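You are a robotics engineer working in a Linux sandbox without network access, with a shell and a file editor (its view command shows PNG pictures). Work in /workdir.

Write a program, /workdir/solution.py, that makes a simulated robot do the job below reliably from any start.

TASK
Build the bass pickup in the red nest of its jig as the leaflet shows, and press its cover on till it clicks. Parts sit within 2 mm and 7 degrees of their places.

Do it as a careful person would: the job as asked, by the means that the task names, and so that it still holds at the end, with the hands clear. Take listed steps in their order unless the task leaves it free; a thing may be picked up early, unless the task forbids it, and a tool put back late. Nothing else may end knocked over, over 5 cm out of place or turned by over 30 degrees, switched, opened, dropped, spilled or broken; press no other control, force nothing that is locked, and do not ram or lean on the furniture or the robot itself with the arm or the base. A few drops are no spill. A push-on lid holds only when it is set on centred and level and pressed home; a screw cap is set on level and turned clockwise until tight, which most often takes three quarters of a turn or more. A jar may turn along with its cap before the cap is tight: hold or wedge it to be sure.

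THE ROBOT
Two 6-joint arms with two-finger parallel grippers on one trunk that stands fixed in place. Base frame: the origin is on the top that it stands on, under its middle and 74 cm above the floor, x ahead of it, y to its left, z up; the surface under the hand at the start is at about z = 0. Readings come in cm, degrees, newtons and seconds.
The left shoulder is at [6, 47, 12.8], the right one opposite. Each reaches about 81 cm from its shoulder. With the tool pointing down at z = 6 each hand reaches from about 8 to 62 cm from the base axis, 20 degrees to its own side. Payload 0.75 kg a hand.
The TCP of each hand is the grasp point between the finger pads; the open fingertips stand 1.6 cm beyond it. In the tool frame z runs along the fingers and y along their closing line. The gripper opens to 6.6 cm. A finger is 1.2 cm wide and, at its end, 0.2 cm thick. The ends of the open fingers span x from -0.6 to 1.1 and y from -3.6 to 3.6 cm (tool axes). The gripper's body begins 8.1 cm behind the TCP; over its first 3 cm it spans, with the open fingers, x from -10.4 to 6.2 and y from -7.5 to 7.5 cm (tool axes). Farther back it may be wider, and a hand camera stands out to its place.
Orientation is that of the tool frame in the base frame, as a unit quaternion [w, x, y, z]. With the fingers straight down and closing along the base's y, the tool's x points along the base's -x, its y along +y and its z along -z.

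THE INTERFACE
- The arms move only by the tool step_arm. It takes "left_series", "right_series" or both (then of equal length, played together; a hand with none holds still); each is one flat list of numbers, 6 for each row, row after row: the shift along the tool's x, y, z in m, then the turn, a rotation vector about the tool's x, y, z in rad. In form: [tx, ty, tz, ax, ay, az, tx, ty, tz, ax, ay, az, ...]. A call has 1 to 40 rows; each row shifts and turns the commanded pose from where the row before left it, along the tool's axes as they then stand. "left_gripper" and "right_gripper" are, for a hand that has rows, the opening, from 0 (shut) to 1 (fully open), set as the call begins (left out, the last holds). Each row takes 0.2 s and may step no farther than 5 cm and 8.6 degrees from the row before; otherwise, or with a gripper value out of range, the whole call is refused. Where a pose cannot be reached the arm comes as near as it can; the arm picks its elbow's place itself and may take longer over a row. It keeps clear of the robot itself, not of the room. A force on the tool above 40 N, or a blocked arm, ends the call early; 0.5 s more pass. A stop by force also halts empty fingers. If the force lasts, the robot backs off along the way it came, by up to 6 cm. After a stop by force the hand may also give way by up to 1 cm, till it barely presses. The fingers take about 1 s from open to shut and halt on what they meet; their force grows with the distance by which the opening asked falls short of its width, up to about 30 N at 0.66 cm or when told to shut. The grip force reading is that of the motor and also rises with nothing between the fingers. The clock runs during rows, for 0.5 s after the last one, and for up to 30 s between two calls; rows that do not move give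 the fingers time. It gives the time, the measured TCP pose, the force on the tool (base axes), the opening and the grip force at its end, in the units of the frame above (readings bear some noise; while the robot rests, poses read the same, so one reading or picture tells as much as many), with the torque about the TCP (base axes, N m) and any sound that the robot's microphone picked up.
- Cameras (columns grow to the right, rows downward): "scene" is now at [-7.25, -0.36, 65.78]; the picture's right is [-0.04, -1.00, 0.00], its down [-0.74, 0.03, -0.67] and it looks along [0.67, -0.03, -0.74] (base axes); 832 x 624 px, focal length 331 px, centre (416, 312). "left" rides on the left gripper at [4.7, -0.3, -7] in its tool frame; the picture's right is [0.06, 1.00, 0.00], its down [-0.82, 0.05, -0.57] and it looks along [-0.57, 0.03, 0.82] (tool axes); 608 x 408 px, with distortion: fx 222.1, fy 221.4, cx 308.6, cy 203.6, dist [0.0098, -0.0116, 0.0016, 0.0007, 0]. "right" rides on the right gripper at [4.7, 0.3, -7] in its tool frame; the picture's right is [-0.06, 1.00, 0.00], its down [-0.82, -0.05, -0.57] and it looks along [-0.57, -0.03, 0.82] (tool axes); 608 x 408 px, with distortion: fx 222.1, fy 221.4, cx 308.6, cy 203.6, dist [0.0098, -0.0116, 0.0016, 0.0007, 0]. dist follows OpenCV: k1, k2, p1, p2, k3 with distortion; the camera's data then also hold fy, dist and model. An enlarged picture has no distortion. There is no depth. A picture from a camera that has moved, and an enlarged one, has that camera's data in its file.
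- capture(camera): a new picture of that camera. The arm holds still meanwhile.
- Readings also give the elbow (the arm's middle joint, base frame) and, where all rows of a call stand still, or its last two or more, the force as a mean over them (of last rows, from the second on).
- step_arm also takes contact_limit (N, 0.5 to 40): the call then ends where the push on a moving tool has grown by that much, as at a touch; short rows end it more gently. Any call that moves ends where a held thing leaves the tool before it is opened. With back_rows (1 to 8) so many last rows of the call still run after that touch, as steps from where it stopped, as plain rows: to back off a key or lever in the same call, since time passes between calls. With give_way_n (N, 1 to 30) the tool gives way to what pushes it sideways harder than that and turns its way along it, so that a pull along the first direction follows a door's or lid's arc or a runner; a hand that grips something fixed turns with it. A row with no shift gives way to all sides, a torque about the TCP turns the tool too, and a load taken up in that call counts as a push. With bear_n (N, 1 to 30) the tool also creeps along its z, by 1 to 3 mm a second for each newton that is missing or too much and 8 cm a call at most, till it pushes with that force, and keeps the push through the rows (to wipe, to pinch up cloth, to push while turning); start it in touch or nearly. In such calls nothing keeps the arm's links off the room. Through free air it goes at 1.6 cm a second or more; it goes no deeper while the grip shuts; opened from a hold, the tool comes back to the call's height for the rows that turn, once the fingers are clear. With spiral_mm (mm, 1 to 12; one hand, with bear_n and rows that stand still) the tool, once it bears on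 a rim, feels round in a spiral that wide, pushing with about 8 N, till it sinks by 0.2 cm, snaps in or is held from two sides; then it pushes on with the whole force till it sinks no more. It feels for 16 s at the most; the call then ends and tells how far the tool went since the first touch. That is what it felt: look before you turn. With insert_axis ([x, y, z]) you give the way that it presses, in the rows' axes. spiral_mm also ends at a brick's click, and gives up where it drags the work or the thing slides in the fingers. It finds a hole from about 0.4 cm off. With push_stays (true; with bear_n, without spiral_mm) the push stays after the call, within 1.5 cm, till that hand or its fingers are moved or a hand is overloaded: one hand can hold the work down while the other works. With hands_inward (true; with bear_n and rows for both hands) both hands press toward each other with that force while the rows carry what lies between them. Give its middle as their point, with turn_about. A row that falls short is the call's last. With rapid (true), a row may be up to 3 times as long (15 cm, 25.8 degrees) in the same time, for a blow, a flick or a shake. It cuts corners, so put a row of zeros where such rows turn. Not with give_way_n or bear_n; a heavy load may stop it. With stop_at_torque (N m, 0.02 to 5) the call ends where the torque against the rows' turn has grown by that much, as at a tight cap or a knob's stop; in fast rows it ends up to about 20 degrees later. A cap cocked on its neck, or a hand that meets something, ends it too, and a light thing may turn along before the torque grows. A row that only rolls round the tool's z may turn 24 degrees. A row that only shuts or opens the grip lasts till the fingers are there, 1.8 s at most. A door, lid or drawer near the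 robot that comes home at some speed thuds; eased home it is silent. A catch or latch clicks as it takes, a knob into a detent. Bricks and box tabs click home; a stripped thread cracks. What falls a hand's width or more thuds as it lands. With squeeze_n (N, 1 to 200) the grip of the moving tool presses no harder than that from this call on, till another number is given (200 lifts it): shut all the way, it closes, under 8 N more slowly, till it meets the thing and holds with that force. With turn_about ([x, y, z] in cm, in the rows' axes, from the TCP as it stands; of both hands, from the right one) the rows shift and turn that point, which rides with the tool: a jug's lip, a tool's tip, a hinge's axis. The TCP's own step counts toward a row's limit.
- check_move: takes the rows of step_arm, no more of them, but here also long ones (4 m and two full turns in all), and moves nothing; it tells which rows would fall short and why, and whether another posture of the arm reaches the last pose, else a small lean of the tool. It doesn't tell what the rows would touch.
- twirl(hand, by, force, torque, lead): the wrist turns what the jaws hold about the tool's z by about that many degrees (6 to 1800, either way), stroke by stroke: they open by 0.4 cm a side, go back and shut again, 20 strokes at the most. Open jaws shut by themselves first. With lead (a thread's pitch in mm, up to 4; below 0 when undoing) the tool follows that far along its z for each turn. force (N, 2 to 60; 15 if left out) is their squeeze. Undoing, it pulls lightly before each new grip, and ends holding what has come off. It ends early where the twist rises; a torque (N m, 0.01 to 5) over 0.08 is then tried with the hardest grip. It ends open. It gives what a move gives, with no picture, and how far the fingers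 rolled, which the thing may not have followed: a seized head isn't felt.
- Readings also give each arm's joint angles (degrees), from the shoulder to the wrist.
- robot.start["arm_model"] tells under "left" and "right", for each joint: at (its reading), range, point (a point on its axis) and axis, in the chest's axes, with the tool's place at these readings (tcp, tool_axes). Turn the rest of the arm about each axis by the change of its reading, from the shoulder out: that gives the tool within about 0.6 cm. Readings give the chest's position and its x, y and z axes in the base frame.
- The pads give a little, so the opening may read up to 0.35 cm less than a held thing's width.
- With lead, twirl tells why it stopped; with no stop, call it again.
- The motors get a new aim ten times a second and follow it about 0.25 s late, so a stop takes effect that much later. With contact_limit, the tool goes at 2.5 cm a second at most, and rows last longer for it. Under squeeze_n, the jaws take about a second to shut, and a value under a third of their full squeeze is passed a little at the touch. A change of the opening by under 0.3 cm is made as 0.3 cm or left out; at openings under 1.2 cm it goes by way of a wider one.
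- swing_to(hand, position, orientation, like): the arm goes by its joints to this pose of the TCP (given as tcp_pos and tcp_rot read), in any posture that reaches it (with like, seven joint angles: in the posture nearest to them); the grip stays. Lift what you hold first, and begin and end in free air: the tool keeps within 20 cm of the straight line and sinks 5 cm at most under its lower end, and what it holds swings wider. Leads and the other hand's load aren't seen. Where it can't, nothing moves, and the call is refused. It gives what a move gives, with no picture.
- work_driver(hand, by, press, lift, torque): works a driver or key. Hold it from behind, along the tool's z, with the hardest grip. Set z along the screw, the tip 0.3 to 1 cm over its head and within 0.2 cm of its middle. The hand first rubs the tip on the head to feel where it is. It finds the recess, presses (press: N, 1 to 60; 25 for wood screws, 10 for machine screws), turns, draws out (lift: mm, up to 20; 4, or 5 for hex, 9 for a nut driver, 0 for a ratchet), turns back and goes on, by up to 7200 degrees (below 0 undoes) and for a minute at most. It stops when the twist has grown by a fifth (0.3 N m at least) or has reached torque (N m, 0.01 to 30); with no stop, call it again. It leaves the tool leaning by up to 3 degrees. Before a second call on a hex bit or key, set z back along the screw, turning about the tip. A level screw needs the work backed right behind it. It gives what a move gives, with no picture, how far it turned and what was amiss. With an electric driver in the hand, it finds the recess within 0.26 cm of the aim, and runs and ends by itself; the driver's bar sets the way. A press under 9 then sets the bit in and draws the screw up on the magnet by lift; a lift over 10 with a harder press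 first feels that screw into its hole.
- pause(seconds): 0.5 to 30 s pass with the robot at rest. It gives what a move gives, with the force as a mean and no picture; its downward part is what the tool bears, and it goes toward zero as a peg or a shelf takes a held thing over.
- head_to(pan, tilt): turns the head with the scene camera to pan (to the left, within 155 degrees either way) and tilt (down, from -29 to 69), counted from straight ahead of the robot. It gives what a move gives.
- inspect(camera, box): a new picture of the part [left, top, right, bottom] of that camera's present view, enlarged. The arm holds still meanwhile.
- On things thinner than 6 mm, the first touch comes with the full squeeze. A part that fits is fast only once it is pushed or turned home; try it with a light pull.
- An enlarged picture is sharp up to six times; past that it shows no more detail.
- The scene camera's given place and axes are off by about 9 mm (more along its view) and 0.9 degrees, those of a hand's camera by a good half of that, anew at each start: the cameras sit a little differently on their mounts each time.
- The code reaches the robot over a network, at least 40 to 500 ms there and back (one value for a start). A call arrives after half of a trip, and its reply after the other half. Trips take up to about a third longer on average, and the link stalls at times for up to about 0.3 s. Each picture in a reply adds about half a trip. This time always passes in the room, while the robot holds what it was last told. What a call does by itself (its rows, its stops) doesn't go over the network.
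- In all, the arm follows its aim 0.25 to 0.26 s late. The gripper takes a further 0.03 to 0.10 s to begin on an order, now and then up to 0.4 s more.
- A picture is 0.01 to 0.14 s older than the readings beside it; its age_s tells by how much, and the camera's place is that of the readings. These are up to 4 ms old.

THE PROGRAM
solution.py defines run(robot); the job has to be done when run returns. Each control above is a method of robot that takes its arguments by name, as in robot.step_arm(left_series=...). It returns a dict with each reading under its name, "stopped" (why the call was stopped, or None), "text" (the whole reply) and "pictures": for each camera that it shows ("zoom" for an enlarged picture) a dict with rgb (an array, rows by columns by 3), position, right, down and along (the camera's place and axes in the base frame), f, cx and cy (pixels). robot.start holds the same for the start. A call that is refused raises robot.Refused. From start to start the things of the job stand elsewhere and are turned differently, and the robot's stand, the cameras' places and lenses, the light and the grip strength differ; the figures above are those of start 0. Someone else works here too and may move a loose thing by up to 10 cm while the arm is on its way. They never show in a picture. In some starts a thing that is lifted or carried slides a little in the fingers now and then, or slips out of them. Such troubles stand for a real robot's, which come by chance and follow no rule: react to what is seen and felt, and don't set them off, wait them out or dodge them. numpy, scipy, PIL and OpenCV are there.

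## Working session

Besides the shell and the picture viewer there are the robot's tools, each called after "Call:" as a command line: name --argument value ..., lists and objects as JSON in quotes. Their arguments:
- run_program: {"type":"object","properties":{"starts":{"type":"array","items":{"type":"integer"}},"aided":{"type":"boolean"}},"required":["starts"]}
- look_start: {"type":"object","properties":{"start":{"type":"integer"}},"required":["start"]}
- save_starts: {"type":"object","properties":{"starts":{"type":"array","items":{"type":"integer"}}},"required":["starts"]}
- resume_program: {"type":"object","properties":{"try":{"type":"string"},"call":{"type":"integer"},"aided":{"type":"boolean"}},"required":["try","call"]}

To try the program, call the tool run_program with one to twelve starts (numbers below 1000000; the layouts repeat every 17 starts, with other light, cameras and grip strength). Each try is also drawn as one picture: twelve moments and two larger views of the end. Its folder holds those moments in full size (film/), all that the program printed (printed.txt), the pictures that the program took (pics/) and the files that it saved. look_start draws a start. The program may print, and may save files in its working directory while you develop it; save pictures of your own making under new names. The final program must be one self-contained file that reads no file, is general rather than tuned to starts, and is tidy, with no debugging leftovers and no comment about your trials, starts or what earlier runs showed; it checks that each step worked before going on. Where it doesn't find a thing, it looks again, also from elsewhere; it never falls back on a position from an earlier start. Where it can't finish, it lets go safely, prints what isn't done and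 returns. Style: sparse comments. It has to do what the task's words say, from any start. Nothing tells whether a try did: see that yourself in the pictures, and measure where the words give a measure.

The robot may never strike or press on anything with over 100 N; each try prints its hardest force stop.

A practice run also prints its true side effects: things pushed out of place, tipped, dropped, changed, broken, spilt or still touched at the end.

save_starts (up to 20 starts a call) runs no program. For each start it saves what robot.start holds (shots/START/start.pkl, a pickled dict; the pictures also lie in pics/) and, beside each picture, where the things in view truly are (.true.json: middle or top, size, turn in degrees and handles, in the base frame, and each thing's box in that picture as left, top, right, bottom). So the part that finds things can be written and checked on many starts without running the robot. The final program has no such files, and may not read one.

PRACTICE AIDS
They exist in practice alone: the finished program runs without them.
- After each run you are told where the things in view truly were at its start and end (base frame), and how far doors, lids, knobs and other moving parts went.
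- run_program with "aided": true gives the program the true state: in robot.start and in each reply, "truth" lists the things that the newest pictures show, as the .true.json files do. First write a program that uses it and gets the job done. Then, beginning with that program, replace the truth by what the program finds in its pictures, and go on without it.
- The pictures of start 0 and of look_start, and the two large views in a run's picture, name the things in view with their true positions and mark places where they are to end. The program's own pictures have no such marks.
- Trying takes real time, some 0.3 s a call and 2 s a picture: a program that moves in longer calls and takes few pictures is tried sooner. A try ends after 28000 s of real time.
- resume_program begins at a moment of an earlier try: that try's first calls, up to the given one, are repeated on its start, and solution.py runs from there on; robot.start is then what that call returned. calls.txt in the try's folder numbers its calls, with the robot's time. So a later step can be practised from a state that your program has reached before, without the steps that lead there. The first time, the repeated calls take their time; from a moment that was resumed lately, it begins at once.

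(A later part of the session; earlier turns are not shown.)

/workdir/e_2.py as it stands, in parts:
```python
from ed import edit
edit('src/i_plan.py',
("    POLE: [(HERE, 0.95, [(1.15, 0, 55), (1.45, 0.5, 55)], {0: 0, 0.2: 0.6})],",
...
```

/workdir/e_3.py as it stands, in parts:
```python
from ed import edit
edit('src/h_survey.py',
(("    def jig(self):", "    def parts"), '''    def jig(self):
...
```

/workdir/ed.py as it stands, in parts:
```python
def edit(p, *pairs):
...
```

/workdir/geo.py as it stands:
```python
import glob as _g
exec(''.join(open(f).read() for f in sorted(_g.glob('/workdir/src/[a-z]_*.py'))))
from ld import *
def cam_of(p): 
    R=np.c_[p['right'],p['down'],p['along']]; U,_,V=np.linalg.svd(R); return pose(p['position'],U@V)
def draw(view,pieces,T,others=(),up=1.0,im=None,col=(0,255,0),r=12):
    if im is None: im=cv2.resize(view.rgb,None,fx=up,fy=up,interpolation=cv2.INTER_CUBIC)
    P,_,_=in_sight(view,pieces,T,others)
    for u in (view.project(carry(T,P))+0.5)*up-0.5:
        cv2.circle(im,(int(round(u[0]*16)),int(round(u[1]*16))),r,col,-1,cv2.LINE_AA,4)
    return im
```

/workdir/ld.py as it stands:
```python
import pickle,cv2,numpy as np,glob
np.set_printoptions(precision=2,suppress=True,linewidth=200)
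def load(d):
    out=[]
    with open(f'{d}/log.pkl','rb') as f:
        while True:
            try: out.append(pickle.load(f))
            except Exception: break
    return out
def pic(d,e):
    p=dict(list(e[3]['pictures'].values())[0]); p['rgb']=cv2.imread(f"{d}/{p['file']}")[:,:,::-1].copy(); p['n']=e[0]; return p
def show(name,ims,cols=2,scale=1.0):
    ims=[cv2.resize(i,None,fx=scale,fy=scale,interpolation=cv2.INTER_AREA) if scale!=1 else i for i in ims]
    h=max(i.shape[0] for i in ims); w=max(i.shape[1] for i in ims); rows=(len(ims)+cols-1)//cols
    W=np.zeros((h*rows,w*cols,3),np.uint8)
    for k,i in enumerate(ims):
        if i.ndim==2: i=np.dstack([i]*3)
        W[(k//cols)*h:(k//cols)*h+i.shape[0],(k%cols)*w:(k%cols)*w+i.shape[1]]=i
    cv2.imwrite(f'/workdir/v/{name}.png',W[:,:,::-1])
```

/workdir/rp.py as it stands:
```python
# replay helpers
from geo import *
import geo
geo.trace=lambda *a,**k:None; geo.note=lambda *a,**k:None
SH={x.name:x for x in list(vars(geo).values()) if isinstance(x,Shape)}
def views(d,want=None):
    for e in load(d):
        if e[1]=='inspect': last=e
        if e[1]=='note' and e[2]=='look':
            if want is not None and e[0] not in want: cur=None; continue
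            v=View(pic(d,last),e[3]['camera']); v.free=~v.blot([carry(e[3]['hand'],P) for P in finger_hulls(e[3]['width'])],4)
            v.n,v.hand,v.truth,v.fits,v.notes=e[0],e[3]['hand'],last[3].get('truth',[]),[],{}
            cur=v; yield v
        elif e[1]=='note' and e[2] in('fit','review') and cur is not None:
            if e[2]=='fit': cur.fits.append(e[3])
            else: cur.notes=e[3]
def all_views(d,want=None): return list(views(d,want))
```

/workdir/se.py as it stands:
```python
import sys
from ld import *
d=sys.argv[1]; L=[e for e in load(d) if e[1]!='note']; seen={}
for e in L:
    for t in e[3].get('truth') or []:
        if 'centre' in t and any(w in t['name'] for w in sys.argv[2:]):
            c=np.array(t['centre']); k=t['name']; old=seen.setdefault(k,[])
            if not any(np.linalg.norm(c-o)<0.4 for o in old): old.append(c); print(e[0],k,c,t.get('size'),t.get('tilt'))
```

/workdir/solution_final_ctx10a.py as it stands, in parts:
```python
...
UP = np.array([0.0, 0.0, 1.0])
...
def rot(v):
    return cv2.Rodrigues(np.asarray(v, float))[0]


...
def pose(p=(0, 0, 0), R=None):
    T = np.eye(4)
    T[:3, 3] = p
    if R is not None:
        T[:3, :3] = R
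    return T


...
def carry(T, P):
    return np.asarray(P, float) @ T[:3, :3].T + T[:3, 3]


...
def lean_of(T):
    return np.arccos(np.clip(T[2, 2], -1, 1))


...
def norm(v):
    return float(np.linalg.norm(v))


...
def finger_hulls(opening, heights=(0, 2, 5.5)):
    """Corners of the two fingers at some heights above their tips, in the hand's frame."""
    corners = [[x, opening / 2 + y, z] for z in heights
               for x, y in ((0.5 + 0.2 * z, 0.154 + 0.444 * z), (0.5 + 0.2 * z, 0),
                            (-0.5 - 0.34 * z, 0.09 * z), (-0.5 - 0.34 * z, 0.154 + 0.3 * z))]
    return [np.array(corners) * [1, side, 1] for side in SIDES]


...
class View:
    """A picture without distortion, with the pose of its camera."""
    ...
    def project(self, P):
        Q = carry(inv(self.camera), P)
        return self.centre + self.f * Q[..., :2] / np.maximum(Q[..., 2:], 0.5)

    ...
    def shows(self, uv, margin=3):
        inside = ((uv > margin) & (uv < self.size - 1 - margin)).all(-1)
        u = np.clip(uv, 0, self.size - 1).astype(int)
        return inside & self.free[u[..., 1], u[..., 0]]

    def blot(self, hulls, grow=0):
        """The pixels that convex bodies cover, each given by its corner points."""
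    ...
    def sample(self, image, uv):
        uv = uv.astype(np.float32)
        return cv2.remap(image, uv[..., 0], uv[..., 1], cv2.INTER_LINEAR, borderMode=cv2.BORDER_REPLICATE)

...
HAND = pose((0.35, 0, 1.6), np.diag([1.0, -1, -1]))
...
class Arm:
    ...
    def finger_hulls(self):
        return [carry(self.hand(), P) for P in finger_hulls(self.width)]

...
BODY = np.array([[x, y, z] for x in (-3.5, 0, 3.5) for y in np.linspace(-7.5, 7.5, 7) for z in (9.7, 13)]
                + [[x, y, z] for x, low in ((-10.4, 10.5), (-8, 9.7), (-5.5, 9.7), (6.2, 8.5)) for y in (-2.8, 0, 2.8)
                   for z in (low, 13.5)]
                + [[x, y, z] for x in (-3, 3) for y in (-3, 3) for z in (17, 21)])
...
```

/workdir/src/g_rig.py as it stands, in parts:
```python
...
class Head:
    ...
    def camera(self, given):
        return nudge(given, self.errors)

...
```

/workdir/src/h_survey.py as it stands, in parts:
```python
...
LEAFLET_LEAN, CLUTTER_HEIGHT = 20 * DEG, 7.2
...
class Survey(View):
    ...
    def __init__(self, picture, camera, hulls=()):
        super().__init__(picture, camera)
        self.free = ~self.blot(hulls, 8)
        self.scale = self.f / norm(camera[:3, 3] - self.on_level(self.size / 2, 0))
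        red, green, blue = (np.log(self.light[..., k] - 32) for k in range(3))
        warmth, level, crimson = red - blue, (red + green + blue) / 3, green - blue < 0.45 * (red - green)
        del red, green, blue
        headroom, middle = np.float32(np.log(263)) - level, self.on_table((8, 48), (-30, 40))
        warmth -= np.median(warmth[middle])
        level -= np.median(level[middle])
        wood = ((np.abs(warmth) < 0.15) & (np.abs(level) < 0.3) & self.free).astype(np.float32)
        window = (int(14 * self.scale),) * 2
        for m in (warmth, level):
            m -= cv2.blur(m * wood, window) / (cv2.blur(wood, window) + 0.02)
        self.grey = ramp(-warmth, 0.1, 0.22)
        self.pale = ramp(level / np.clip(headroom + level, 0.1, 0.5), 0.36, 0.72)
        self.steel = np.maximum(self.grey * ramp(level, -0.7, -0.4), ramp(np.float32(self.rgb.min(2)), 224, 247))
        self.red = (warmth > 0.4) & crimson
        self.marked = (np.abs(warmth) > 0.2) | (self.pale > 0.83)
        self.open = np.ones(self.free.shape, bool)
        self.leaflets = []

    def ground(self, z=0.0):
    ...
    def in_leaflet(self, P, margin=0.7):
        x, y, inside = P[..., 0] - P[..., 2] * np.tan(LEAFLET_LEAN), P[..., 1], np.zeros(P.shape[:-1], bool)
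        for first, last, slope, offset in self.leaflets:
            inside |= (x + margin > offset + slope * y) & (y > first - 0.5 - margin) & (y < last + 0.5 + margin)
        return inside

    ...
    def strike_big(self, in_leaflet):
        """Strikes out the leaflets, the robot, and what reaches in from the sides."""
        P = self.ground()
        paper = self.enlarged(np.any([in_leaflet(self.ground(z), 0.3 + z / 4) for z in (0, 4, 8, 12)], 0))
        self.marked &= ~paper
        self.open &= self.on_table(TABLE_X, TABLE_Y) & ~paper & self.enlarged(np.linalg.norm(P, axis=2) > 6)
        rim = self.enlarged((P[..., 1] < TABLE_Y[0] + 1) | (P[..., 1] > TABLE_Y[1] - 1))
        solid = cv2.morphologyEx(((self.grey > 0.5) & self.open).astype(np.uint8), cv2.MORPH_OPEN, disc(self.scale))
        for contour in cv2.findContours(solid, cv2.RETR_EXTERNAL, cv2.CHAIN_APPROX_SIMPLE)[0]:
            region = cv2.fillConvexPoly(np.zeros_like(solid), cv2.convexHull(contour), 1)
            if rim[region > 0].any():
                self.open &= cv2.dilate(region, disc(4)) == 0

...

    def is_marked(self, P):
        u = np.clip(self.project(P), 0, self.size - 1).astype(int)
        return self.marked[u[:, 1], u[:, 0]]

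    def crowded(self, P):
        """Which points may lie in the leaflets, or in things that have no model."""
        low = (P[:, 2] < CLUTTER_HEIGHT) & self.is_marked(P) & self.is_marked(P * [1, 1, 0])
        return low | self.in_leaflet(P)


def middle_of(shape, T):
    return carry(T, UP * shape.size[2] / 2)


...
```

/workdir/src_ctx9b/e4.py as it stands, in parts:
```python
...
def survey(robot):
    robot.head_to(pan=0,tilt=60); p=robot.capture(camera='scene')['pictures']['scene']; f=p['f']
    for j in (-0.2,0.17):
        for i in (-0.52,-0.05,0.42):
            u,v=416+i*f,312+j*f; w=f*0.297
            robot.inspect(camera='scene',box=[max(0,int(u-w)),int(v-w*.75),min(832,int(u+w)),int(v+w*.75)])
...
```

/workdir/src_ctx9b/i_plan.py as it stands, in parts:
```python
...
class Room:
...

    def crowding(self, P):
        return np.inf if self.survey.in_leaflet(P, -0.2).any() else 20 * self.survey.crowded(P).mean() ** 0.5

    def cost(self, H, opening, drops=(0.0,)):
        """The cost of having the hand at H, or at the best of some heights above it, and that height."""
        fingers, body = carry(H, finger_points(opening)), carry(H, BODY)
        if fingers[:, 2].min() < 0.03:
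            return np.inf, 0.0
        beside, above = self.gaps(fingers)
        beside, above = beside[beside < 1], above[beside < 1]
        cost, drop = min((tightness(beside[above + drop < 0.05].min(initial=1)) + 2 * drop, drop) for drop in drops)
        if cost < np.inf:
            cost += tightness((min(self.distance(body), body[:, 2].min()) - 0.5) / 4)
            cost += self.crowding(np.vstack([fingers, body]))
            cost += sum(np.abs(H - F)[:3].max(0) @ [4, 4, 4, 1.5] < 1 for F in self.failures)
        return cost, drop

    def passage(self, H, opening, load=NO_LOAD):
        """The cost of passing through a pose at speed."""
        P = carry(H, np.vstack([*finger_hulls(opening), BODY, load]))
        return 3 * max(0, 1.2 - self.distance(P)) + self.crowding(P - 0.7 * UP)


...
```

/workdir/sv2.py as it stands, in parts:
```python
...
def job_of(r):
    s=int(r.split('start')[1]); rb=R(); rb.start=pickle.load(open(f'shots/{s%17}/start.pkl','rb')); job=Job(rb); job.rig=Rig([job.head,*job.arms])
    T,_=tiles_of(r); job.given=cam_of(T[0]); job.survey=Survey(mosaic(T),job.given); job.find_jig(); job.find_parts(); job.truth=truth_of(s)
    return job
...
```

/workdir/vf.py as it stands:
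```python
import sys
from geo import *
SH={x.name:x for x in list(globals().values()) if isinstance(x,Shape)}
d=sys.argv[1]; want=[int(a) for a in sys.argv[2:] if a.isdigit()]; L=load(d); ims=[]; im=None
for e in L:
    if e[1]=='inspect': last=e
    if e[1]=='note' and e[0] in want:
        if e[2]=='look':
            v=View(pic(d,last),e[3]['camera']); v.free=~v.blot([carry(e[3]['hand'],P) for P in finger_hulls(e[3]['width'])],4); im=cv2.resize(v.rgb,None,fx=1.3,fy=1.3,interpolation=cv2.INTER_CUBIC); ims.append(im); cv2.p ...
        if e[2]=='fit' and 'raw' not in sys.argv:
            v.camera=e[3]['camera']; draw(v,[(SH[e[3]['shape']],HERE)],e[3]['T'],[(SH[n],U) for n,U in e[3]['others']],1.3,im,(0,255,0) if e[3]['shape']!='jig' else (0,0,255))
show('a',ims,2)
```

```bash
cd /workdir; cat > sw.py <<'E'
from geo import *
import sys
d=sys.argv[1]; a,b=int(sys.argv[2]),int(sys.argv[3]); c=np.array(eval(sys.argv[4])); half=np.array(eval(sys.argv[5]))/2
L=[e for e in load(d) if e[1]!='note']; last={}
def P(r,s):
    w,x,y,z=r[s+'_tcp_rot']; return pose(r[s+'_tcp_pos'],Rotation.from_quat([x,y,z,w]).as_matrix())
pts=np.vstack([*finger_hulls(4),BODY])
for e in L:
    for s in ('left','right'):
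        if e[1]=='step_arm' and s+'_series' in e[2] and a<=e[0]<=b:
            T=last[s]; best=(99,)
            for k,r in enumerate(np.reshape(e[2][s+'_series'],(-1,6))):
                T=T@pose(r[:3]*100,rot(r[3:])); Q=carry(T@HAND,pts); dd=np.linalg.norm(np.maximum(np.abs(Q-c)-half,0),axis=1)
                if dd.min()<best[0]: best=(dd.min().round(1),k,pts[dd.argmin()],Q[dd.argmin()],(T@HAND)[:3,3],T[:3,2])
            if best[0]<6: print(e[0],s,best)
        if s+'_tcp_pos' in e[3]: last[s]=P(e[3],s)
E
python3 sw.py runs/030_start323 569 657 "(41.9,-26,3.3)" "(1.5,5.6,6.6)"
```

```text
601 right (np.float64(5.8), 1, array([-10.4,  -2.8,  13.5]), array([ 35.84, -24.81,   9.  ]), array([ 20.86, -20.6 ,   1.49]), array([-0.39,  0.21, -0.9 ]))
625 right (np.float64(0.8), 13, array([-10.4,  -2.8,  10.5]), array([ 41.39, -24.69,   7.4 ]), array([ 29.61, -15.6 ,   5.24]), array([-0.39,  0.45, -0.8 ]))
627 right (np.float64(0.0), 1, array([-10.4,  -2.8,  10.5]), array([ 41.36, -24.68,   6.2 ]), array([ 29.59, -15.5 ,   4.33]), array([-0.4 ,  0.48, -0.78]))
629 right (np.float64(0.0), 0, array([-10.4,  -2.8,  10.5]), array([ 41.47, -24.45,   5.54]), array([ 29.73, -15.24,   3.64]), array([-0.39,  0.48, -0.78]))
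630 right (np.float64(0.0), 0, array([-10.4,  -2.8,  10.5]), array([ 41.4 , -24.3 ,   5.46]), array([ 29.54, -15.22,   3.64]), array([-0.4 ,  0.48, -0.78]))
631 right (np.float64(0.0), 0, array([-10.4,  -2.8,  10.5]), array([ 41.48, -24.33,   5.49]), array([ 29.66, -15.21,   3.64]), array([-0.39,  0.48, -0.78]))
632 right (np.float64(0.0), 0, array([-10.4,  -2.8,  10.5]), array([ 41.4 , -24.35,   5.52]), array([ 29.6 , -15.22,   3.66]), array([-0.39,  0.48, -0.78]))
633 right (np.float64(0.0), 0, array([-10.4,  -2.8,  10.5]), array([ 41.43, -24.3 ,   5.46]), array([ 29.61, -15.18,   3.59]), array([-0.4 ,  0.48, -0.78]))
634 right (np.float64(0.0), 0, array([-10.4,  -2.8,  10.5]), array([ 41.46, -24.27,   5.41]), array([ 29.61, -15.21,   3.53]), array([-0.4 ,  0.48, -0.78]))
635 right (np.float64(0.0), 0, array([-10.4,  -2.8,  10.5]), array([ 41.58, -24.28,   5.97]), array([ 29.83, -15.11,   3.96]), array([-0.39,  0.48, -0.79]))
636 right (np.float64(0.0), 0, array([-10.4,  -2.8,  10.5]), array([ 41.68, -24.28,   6.02]), array([ 29.95, -15.1 ,   3.96]), array([-0.38,  0.48, -0.79]))
637 right (np.float64(0.0), 0, array([-10.4,  -2.8,  10.5]), array([ 41.94, -24.41,   6.36]), array([ 30.37, -15.04,   4.19]), array([-0.36,  0.49, -0.79]))
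638 right (np.float64(0.0), 0, array([-10.4,  -2.8,  10.5]), array([ 41.52, -24.33,   4.49]), array([ 29.71, -15.2 ,   2.62]), array([-0.4 ,  0.48, -0.78]))
639 right (np.float64(0.0), 0, array([-10.4,  -2.8,  10.5]), array([ 41.35, -24.36,   4.21]), array([ 29.47, -15.32,   2.41]), array([-0.4 ,  0.48, -0.78]))
640 right (np.float64(0.0), 0, array([-10.4,  -2.8,  10.5]), array([ 41.46, -24.43,   4.31]), array([ 29.64, -15.27,   2.66]), array([-0.4 ,  0.49, -0.77]))
641 right (np.float64(0.0), 0, array([-10.4,  -2.8,  10.5]), array([ 41.71, -24.28,   5.28]), array([ 29.94, -15.07,   3.55]), array([-0.39,  0.5 , -0.77]))
642 right (np.float64(0.0), 0, array([-10.4,  -2.8,  10.5]), array([ 41.64, -24.39,   6.14]), array([ 29.86, -15.2 ,   4.36]), array([-0.39,  0.49, -0.78]))
656 right (np.float64(3.5), 27, array([3.5, 7.5, 9.7]), array([ 41.45, -22.35,   9.97]), array([ 44.87, -10.88,   5.56]), array([ 0.38,  0.42, -0.83]))
```

```bash
cd /workdir; cat > mk.py <<'E'
from sv2 import *
ims=[]
for r in sys.argv[1:]:
    job=job_of(r); S=job.survey
    im=S.rgb.copy(); im[S.marked,2]=255; im[S.marked,0]//=2
    print(S.scale,im.shape,S.camera[:3,3])
    ims.append(im)
show('a',ims,1,0.62)
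E
python3 mk.py 030_start323
```

```text
19.16210387435898 (1182, 2150, 3) [-8.86 -0.06 63.41]
```

View /workdir/v/a.png

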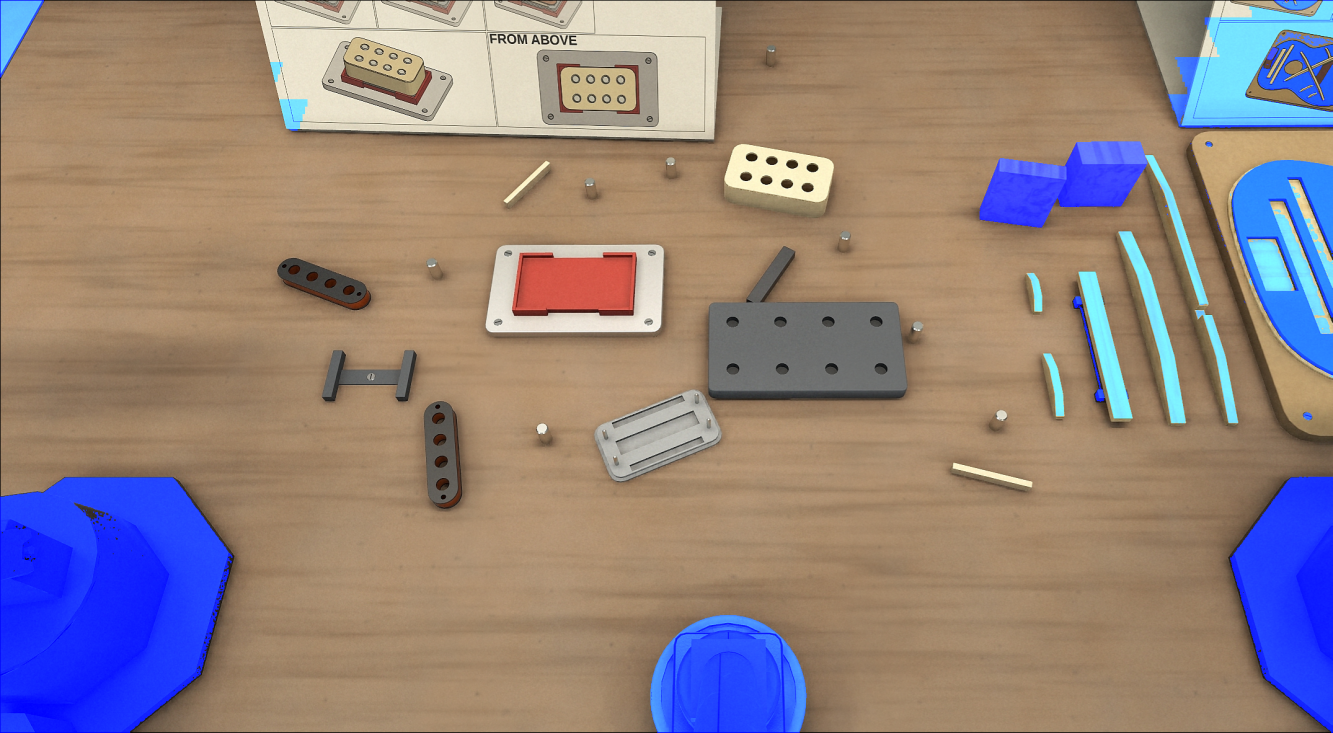

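```bash
cd /workdir; grep -n "SUSPECT\|TROUBLE\|RELAY\|MOVE" runs/030_start322/trace.txt | cut -d: -f2 | cut -c1-150 | awk '$1>450' | head -40; python3 se.py runs/030_start322 " bar"
```

```text
 452 TROUBLE PRACTICE DROP spacer [-1.  8.]
 464 MOVE spacer right 3.41 [ 34.4 -19.2  -0. ] [31.9 13.4] G [  0.1   0.7 -34.8   0. ] 1.50
 490 TROUBLE there is no way to get the spacer to its place
 503 SUSPECT spacer [32.82 21.07  2.24] 1.70 0.82 TRUE maple spacer [0.25, -0.18, -1.09] tilt 90
 507 TROUBLE there is no way to get the spacer to its place
 535 SUSPECT spacer [33.69 21.66  2.42] 0.49 0.88 TRUE maple spacer [0.02, -0.61, -1.72] tilt 90
 539 TROUBLE there is no way to get the spacer to its place
 567 SUSPECT spacer [33.71 21.65  2.45] 0.49 0.89 TRUE maple spacer [-0.0, -0.6, -1.74] tilt 90
 574 SUSPECT spacer [15.41 24.61  0.31] 1.90 0.63 TRUE transverse bar [-6.38, -0.38, 0.63] tilt 0
 576 SUSPECT spacer [15.31 23.36  1.71] 1.74 0.77 TRUE transverse bar [-6.34, -0.01, -0.84] tilt 0
 584 SUSPECT spacer [ 24.2  -31.2    0.36] 1.46 0.65 TRUE long finger brace [0.23, 4.25, 0.19] tilt 0
 592 SUSPECT spacer [31.25 13.95  3.43] 1.67 0.94 TRUE maple spacer [0.2, -0.86, -1.29] tilt 0
 594 SUSPECT spacer [30.38 19.02  2.44] 0.05 0.89 TRUE maple spacer [3.12, 1.95, -1.79] tilt 90
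 596 SUSPECT spacer [30.17 20.06  2.27] 1.60 0.83 TRUE maple spacer [3.33, 0.49, -1.16] tilt 90
 604 SUSPECT spacer [ 32.19 -30.14   0.23] 1.58 0.63 TRUE end block [9.71, 4.59, 3.07] tilt 0
 606 SUSPECT spacer [ 33.18 -47.73   0.74] 0.05 1.02 TRUE flat brace [-5.29, 16.7, -0.08] tilt 0
 614 SUSPECT spacer [ 34.74 -40.97   0.41] 1.57 0.64 TRUE lower cross brace [0.16, 1.42, 0.39] tilt 0
 617 SUSPECT spacer [ 23.92 -41.5    0.66] 1.57 0.68 TRUE lower cross brace [10.84, 1.08, 0.14] tilt 0
 619 SUSPECT spacer [ 29.88 -41.98   1.03] 0.42 0.75 TRUE flat brace [-1.98, 11.16, -0.34] tilt 0
 621 SUSPECT spacer [ 28.33 -31.61   0.3 ] 0.58 0.67 TRUE lower cross brace [6.57, -8.14, 0.13] tilt 0
 623 SUSPECT spacer [ 41.94 -41.6    0.5 ] 1.69 0.65 TRUE flat brace [-14.14, 11.04, 0.65] tilt 0
 630 SUSPECT spacer [59.73 38.96 -0.11] 0.00 0.69 TRUE wound coil [-12.52, -3.16, 0.26] tilt 0
 633 SUSPECT spacer [58.4  37.37  0.19] 0.01 3.87 TRUE wound coil [-11.2, -1.57, -0.04] tilt 0
 635 SUSPECT spacer [51.82 25.75  0.42] 0.31 inf TRUE pole piece [-3.19, -2.25, 0.25] tilt 0
 641 SUSPECT spacer [ 8.41 25.43  0.83] 1.25 0.72 TRUE wound coil [6.21, -17.81, -0.37] tilt 0
 644 SUSPECT spacer [52.03  5.34  3.11] 1.93 1.53 TRUE pickup cover [-6.42, -3.84, -1.75] tilt 0
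 646 TROUBLE no spacer is to be seen
 659 SUSPECT spacer [33.1  21.34  0.9 ] 1.38 0.70 TRUE maple spacer [-0.03, -0.43, 0.11] tilt 90
 663 RELAY spacer left 8.04 [33.1 21.3  1. ] [36.  28.5] G [ 0.   0.8 35.  84.5] 6.60
 665 TROUBLE there is no way to get the spacer to its place
 688 SUSPECT spacer [32.87 20.45  2.43] 1.73 0.84 TRUE maple spacer [0.2, 0.47, -1.26] tilt 90
 692 TROUBLE there is no way to get the spacer to its place
 720 SUSPECT spacer [33.77 21.61  2.23] 0.51 0.86 TRUE maple spacer [-0.05, -0.57, -1.53] tilt 90
 727 SUSPECT spacer [33.04 22.59  0.28] 1.57 0.63 TRUE maple spacer [0.04, -1.75, 0.82] tilt 90
 731 TROUBLE there is no way to get the spacer to its place
 764 SUSPECT spacer [32.56 23.88  0.28] 1.57 0.63 TRUE maple spacer [0.52, -3.03, 0.82] tilt 90
 768 TROUBLE there is no way to get the spacer to its place
177 transverse bar [ 30.4 -35.7   0.8] [19.0, 1.2, 1.6] 0
187 transverse bar [ 30.2 -35.9   1.5] [19.0, 1.2, 1.6] 1
188 transverse bar [33.8  7.1  2.8] [19.0, 1.2, 1.6] 11
194 transverse bar [34.1  7.3  3. ] [19.0, 1.2, 1.6] 9
207 transverse bar [33.5  7.4  3. ] [19.0, 1.2, 1.6] 6
223 transverse bar [23.9 16.8  9. ] [19.0, 1.2, 1.6] 69
224 transverse bar [15.6 13.3  1.6] [19.0, 1.2, 1.6] 5
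226 transverse bar [15.2 13.5  0.8] [19.0, 1.2, 1.6] 0
227 transverse bar [15.2 14.   0.8] [19.0, 1.2, 1.6] 0
261 transverse bar [15.2 14.   1.8] [19.0, 1.2, 1.6] 0
264 transverse bar [34.2  6.5  3.6] [19.0, 1.2, 1.6] 2
302 transverse bar [33.9  7.2  3.6] [19.0, 1.2, 1.6] 1
303 transverse bar [18.1 17.2  2.9] [19.0, 1.2, 1.6] 3
305 transverse bar [18.  17.3  1.2] [19.0, 1.2, 1.6] 2
309 transverse bar [18.1 17.1  0.8] [19.0, 1.2, 1.6] 0
339 transverse bar [18.2 17.1  1.7] [19.0, 1.2, 1.6] 0
340 transverse bar [34.2 19.4  3.6] [19.0, 1.2, 1.6] 0
349 transverse bar [34.1 19.   3.7] [19.0, 1.2, 1.6] 1
362 transverse bar [33.6 19.4  3.8] [19.0, 1.2, 1.6] 1
363 transverse bar [18.  18.8  3. ] [19.0, 1.2, 1.6] 2
365 transverse bar [18.1 18.6  1.2] [19.0, 1.2, 1.6] 2
366 transverse bar [18.1 18.3  0.9] [19.0, 1.2, 1.6] 1
395 transverse bar [18.2 18.3  2. ] [19.0, 1.2, 1.6] 0
396 transverse bar [34.2  6.8  3.2] [19.0, 1.2, 1.6] 5
419 transverse bar [ 8.9 23.8  3.8] [19.0, 1.2, 1.6] 2
421 transverse bar [ 8.8 24.   1.8] [19.0, 1.2, 1.6] 2
422 transverse bar [ 8.9 23.9  1.1] [19.0, 1.2, 1.6] 2
```

```bash
cd /workdir; python3 - <<'E'
from ed import edit
edit('src/h_survey.py',
(('    def is_marked(self, P):','def middle_of(shape, T):'),'''    def crowded(self, P, margin=0.0):
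        """Which points may lie in the leaflets, or within a margin of things that have no model."""
        if self.clearing[0] is not self.marked:
            self.clearing = self.marked, cv2.distanceTransform(np.uint8(~self.marked), cv2.DIST_L2, 3) / self.scale
        u = np.clip(self.project([P, P * [1, 1, 0]]), 0, self.size - 1).astype(int)
        near = (self.clearing[1][u[..., 1], u[..., 0]] <= margin).all(0)
        return near & (P[:, 2] < CLUTTER_HEIGHT + margin / 2) | self.in_leaflet(P)


'''),
('        self.leaflets = []\n','        self.leaflets, self.clearing = [], (None, None)\n'),
('        self.marked &= ~paper\n','        self.marked = self.marked & ~paper\n'))
edit('src/i_plan.py',
('''    def crowding(self, P):
        return np.inf if self.survey.in_leaflet(P, -0.2).any() else 20 * self.survey.crowded(P).mean() ** 0.5
''','''    def crowding(self, P, margin):
        return np.inf if self.survey.in_leaflet(P, -0.2).any() else 20 * self.survey.crowded(P, margin).mean() ** 0.5
'''),
('cost += self.crowding(np.vstack([fingers, body]))','cost += self.crowding(fingers, 0.1) + self.crowding(body, 1.3)'),
('self.crowding(P - 0.7 * UP)','self.crowding(P - 0.7 * UP, 1.3)'))
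E
grep -n "CHECK" runs/030_start322/trace.txt | cut -d: -f2; grep -n "CHECK\|SUSPECT\|TROUBLE\|RELAY\|MOVE\|gripped" runs/030_start324/trace.txt | cut -d: -f2 | cut -c1-150 | awk '$1>290 && $1<480'; cat pl.py | head -40
```

```text
  96 CHECK base plate False 0.24 0.06 0.27 0.23 TRUE pickup base plate [-5.3, 1.85, -0.49] tilt 22
 149 CHECK base plate True 0.73 0.07 0.74 0.04 TRUE pickup base plate [0.1, -0.41, 0.09] tilt 0
 167 CHECK magnet False 0.34 0.50 0.65 -0.15 TRUE pickup base plate [0.04, -0.4, 0.37] tilt 0
 235 CHECK magnet False 0.34 0.57 0.76 -0.21 TRUE pickup base plate [0.01, -0.5, 0.33] tilt 0
 314 CHECK magnet False 0.21 0.38 0.67 -0.18 TRUE pickup base plate [0.01, -0.36, 0.36] tilt 0
 375 CHECK magnet False 0.27 0.19 0.55 -0.13 TRUE pickup base plate [0.01, -0.32, 0.35] tilt 0
 431 CHECK magnet True 0.53 0.20 0.56 0.28 TRUE pickup base plate [0.01, -0.34, 0.34] tilt 0
 456 CHECK spacer False 0.42 0.85 0.82 -0.10 TRUE pickup base plate [1.99, -0.34, 0.36] tilt 0
 456 CHECK spacer False 0.51 0.60 0.89 -0.25 TRUE pickup base plate [-1.99, -0.36, 0.35] tilt 0
 490 CHECK spacer True 0.93 0.09 0.93 0.01 TRUE maple spacer [0.06, -0.36, 0.06] tilt 0
 295  gripped 2.24 19.50 [ 0.53  0.02 -0.31  0.57  0.42  0.14]
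 298 TROUBLE PRACTICE DROP coil [1. 5.]
 302 CHECK coil False 0.16 0.53 0.47 -0.12 TRUE pickup base plate [-0.88, -0.07, -0.71] tilt 0
 302 CHECK coil False 0.26 0.63 0.40 -0.25 TRUE maple spacer [-0.48, -0.06, -1.01] tilt 0
 310 SUSPECT coil [32.43  7.34  1.38] 1.61 0.74 TRUE wound coil [0.1, -0.12, 0.34] tilt 87
 314 MOVE coil right 4.92 [ 8.   0.7 -0. ] [34.8 -1.9] G [ -2.7   0.7 -24.9   0. ] 3.30
 317 TROUBLE the coil is not where it was
 325 MOVE coil right 5.46 [ 8.   0.7 -0. ] [34.8 -1.9] G [ 2.7  0.7 24.9  0. ] 3.30
 327 TROUBLE the coil is not where it was
 340 SUSPECT coil [26.55 14.58  0.3 ] 0.15 0.69 TRUE wound coil [6.49, -7.11, 0.81] tilt 87
 347 SUSPECT coil [31.39  9.8   3.73] 1.66 0.97 TRUE wound coil [1.14, -2.57, -1.97] tilt 87
 349 SUSPECT coil [32.59  6.23  5.18] 1.66 1.12 TRUE wound coil [-0.06, 1.0, -3.42] tilt 87
 353 RELAY coil left 4.31 [31.4  7.4  4.4] [22.8 -3. ] G [ 0.   0.6 -0.  -0. ] 2.20
 355 RELAY coil left 4.44 [32.2  7.3  1.6] [22.8 -3. ] G [ 0.   0.6 -0.  -0. ] 2.20
 369  gripped 1.20 19.90 [ 0.26  0.64 -0.43  0.36  0.95 -0.08]
 381 MOVE coil right 0.10 [22.9 -3.1  0. ] [34.8 -1.9] G [0.  0.5 0.  0. ] 3.30
 391  gripped 2.24 19.40 [ 0.47  1.33  0.73 -0.68  0.43 -0.22]
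 407 CHECK coil True 0.84 0.26 0.84 0.00 TRUE wound coil [0.19, -0.1, -0.02] tilt 0
 407 RELAY coil left 4.43 [31.9  7.4  3.9] [22.8 -3. ] G [ 0.   0.6 -0.  -0. ] 2.20
 410 TROUBLE the coil is not where it was
 423 SUSPECT coil [26.21 11.66  1.16] 1.72 0.71 TRUE pole piece [-4.4, -7.38, 0.02] tilt 0
 425 SUSPECT coil [25.96  9.9   1.18] 1.72 0.71 TRUE pole piece [-4.15, -5.62, 0.01] tilt 0
 427 SUSPECT coil [25.7   8.6   0.22] 0.02 0.69 TRUE pole piece [-3.29, -4.4, 0.28] tilt 0
 429 SUSPECT coil [25.45  6.36  1.16] 1.72 0.71 TRUE pole piece [-3.64, -2.07, 0.02] tilt 0
 436 SUSPECT coil [43.98 11.22  1.16] 1.72 0.73 TRUE pole piece [1.41, -14.03, 0.03] tilt 0
 444 SUSPECT coil [33.26 -9.86  1.16] 1.41 0.73 TRUE pole piece [-3.17, -2.56, -0.16] tilt 0
 448 RELAY coil right 4.12 [33.2 -8.1  1.7] [ 40.2 -26.8] G [ 0.   0.6 -0.  -0. ] 2.20
 450 RELAY coil right 4.19 [32.8 -8.1  1.6] [ 40.2 -26.8] G [ 0.   0.6 -0.  -0. ] 2.20
 468  gripped 0.00 0.00 [ 0.08  0.66  0.72 -0.8   1.07  0.  ]
 470 TROUBLE the coil is not in the fingers
# offline planner test on surveyed layouts
import sys,time,pickle
from sv import *
import geo
geo.trace=lambda *a,level=1: print('   ',*[np.round(x,2) if isinstance(x,(float,np.ndarray)) else x for x in a]) if level<1 else None
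geo.note=lambda *a,**k:None
geo.true_near=lambda p:''
class R: pass
def job_of(r):
    s=int(r.split('start')[1])%17
    rb=R(); rb.start=pickle.load(open(f'shots/{s}/start.pkl','rb')); job=Job(rb); job.rig=Rig([job.head,*job.arms])
    T,truth=tiles_of(r); job.given=cam_of(T[0]); job.survey=Survey(mosaic(T),job.given); job.find_jig(); job.find_parts()
    A,B=[],[]
    for t in job.loose():
        m=middle_of(t.shape,t.T); c=min([x['centre'] for x in truth if t.shape.name.split()[-1] in x['name']],key=lambda c:norm(c-m),default=None)
        if c is not None and norm(c-m)<3.5: A.append(m[0]+1j*m[1]); B.append(c[0]+1j*c[1])
    A,B=np.array(A),np.array(B); k=np.vdot(A-A.mean(),B-B.mean()); k/=abs(k); o=B.mean()-k*A.mean(); M=flat(o.real,o.imag,0,np.angle(k))
    for t in job.things+[job.jig]: t.T=M@t.T
    job.survey.camera=M@job.survey.camera; job.truth=truth
    return job
def tell(mv):
    g=(gap(mv.G,HERE)*[1,1,1,57,57,57]); H=mv.part.T@mv.turn@mv.G; E=mv.end@mv.G
    return (f"{'' if mv.seat else 'RELAY '}{mv.shape.name[:3]} {mv.arm.side[0]} {mv.cost:.1f}"+(f" L{np.degrees(lean_of(H)):.0f}/{np.degrees(lean_of(E)):.0f}" if lean_of(H)+lean_of(E)>.05 else '')
        +(f" w{mv.width}/{mv.opening:.1f} {mv.part.T[:2,3].round(0)}>{mv.end[:2,3].round(0)}" if not mv.seat else ''))
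def play(job,most=30):
    out=[]
    for k in range(most):
        if not job.vacant(): break
        t0=time.time(); seat=job.vacant()[0]
        try: mv=job.next_move()
        except Trouble as e: out.append(f'!!{e}'); seat.found=seat.place(); continue
        out.append(tell(mv)+(f' ({time.time()-t0:.0f}s)' if time.time()-t0>5 else ''))
        job.things.remove(mv.part)
        if mv.seat: seat.found=seat.place()
        else: job.things.append(Thing(mv.shape,mv.end if mv.shape is POLE else flat(*mv.end[:2,3],0,yaw_of(mv.end)),None,True))
    return ' | '.join(out)
if __name__=='__main__':
  for r in [RUNS[int(k)] if k.isdigit() else k for k in sys.argv[1:]] or RUNS:
    job=job_of(r); print(r,job.jig.T[:3,3],len(job.things))
    for shape in job.lost(): print('  lost',shape.name,[(f.T[:3,3].round(1),round(f.score,2),job.is_possible(shape,f.T)) for f in job.survey.suspects(shape,job.placed(),lambda s:not job.survey.in_leaflet(s))][:6])
```

```bash
cd /workdir; cat > tn.py <<'E'
from rp import *
import sys,os
out=[]
def tone(v,shape,T):
    P=carry(T,shape.P*[0.8,0.6,0.6]+UP*shape.size[2]*0.2); uv=v.project(P); ok=v.shows(uv)
    return np.median(v.sample(v.light,uv[ok][None])[0]-40,0) if ok.sum()>5 else None
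for d in sorted(glob.glob('runs/0[23]*'))[::-1][int(sys.argv[1]):30:2]:
    L=load(d); wood={}; side=None; cur=None; truth=[]
    for e in L:
        if e[1]=='inspect': last=e; truth=e[3].get('truth') or []
        if e[1]=='note' and e[2]=='look': cur=e; v=None; n=0
        if e[1]=='note' and e[2]=='fit':
            s=cur[3]['side']; f=e[3]
            if s in wood and (f['shape']=='jig' or f['score']<0.47 or cur[3]['width']<1.15 or n>7): continue
            if v is None:
                v=View(pic(d,last),cur[3]['camera']); v.free=~v.blot([carry(cur[3]['hand'],P) for P in finger_hulls(cur[3]['width'])],4)
            if s not in wood: wood[s]=np.median(v.rgb[v.free],0); continue
            v.camera=f['camera']; sh=SH[f['shape']]; t=tone(v,sh,f['T']); n+=1
            if t is None or not truth: continue
            m=middle_of(sh,f['T']); err=min([norm((x['centre']-m)[:2]) for x in truth if sh.name.split()[-1] in x['name'] and 'centre' in x],default=99)
            out.append((d,e[0],sh.name,f['score'],err,lean_of(f['T']),m[2],*(t/wood[s])))
pickle.dump(out,open(f'tn{sys.argv[1]}.pkl','wb'))
E
(python3 tn.py 0 & python3 tn.py 1; wait); python3 - <<'E'
import pickle,numpy as np
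np.set_printoptions(precision=2,suppress=True,linewidth=200)
O=pickle.load(open('tn0.pkl','rb'))+pickle.load(open('tn1.pkl','rb'))
for n in ('magnet','coil','spacer','cover','base plate','pole piece'):
    for lab,f in (('true',lambda o:o[4]<1.0 and o[3]>0.6 and o[5]<1),('tflank',lambda o:o[4]<1.0 and o[3]>0.6 and o[5]>1),('false',lambda o:o[4]>2.5)):
        A=np.array([o[7:] for o in O if o[2]==n and f(o)])
        if len(A): print(n,lab,len(A),'green',np.percentile(A[:,1],[0,1,5,25,50,75,95,99,100]),'r/b',np.percentile(A[:,0]/A[:,2],[1,10,50,90,99]))
E
```

```text
magnet true 166 green [0.35 0.38 0.43 0.54 0.61 0.67 0.77 0.81 0.82] r/b [0.63 0.64 0.65 0.67 0.68]
magnet false 30 green [1.09 1.14 1.33 1.46 1.57 1.64 1.8  1.81 1.81] r/b [0.67 0.87 0.91 0.93 0.94]
coil true 422 green [0.17 0.18 0.21 0.34 0.41 0.45 0.56 0.67 0.71] r/b [0.65 0.67 0.7  0.81 0.88]
coil tflank 42 green [0.29 0.29 0.29 0.32 0.38 0.5  0.66 0.78 0.86] r/b [0.67 0.68 0.7  2.4  2.49]
coil false 63 green [0.4  0.4  0.41 0.58 1.26 1.39 1.53 1.58 1.59] r/b [0.67 0.69 0.88 1.01 1.03]
spacer true 310 green [0.59 0.67 0.74 0.98 1.26 1.44 1.72 1.83 2.03] r/b [0.69 0.82 0.87 0.93 0.97]
spacer tflank 66 green [1.03 1.03 1.08 1.25 1.34 1.45 1.65 1.66 1.66] r/b [0.68 0.69 0.9  0.94 0.97]
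spacer false 209 green [0.12 0.16 0.37 0.52 0.75 1.18 1.51 1.69 1.73] r/b [0.61 0.67 0.92 1.28 1.93]
cover true 90 green [0.42 0.43 0.72 0.98 1.14 1.26 1.43 1.66 1.66] r/b [0.78 0.81 0.86 0.9  1.03]
cover false 2 green [0.4  0.4  0.4  0.41 0.42 0.42 0.43 0.43 0.43] r/b [0.69 0.7  0.71 0.73 0.73]
base plate true 535 green [0.23 0.29 0.33 0.43 0.76 1.04 1.3  1.44 1.59] r/b [0.62 0.64 0.67 0.77 1.08]
pole piece true 747 green [0.3  0.38 0.4  0.46 0.6  0.87 1.81 1.95 2.15] r/b [0.63 0.65 0.71 0.93 1.04]
pole piece tflank 20 green [0.67 0.7  0.8  0.89 0.96 1.1  1.18 1.19 1.19] r/b [0.69 0.72 0.75 0.82 0.92]
pole piece false 26 green [0.32 0.32 0.32 0.38 0.42 0.5  0.51 0.56 0.58] r/b [0.66 0.66 0.67 0.68 0.69]
```

```bash
cd /workdir; python3 vf.py runs/030_start324 317 327 446 452; awk '$1>=314 && $1<=317' runs/030_start324/trace.txt | cut -c1-110
```

```text
 314  sight coil 0.78 286 3.66 [-0.5   0.14  0.98 -0.98 -0.79 -0.33]
 314 MOVE coil right 4.92 [ 8.   0.7 -0. ] [34.8 -1.9] G [ -2.7   0.7 -24.9   0. ] 3.30
 315  travel 0.63 3 22.15
 317  sight coil 0.78 244 5.79 [-0.24  0.17  1.76  0.01 -0.04  0.07]
 317  sight coil 0.80 244 0.22 [-0.18  0.09  2.07 -0.35 -0.38  0.07]
 317  sight coil 0.79 244 4.79 [-0.19  0.16  1.91 -0.07 -0.08  0.1 ]
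 317  sight coil 0.45 98 1.71 [ 5.26 -4.01 -0.1   0.04 -0.11  0.27]
 317 TROUBLE the coil is not where it was
```

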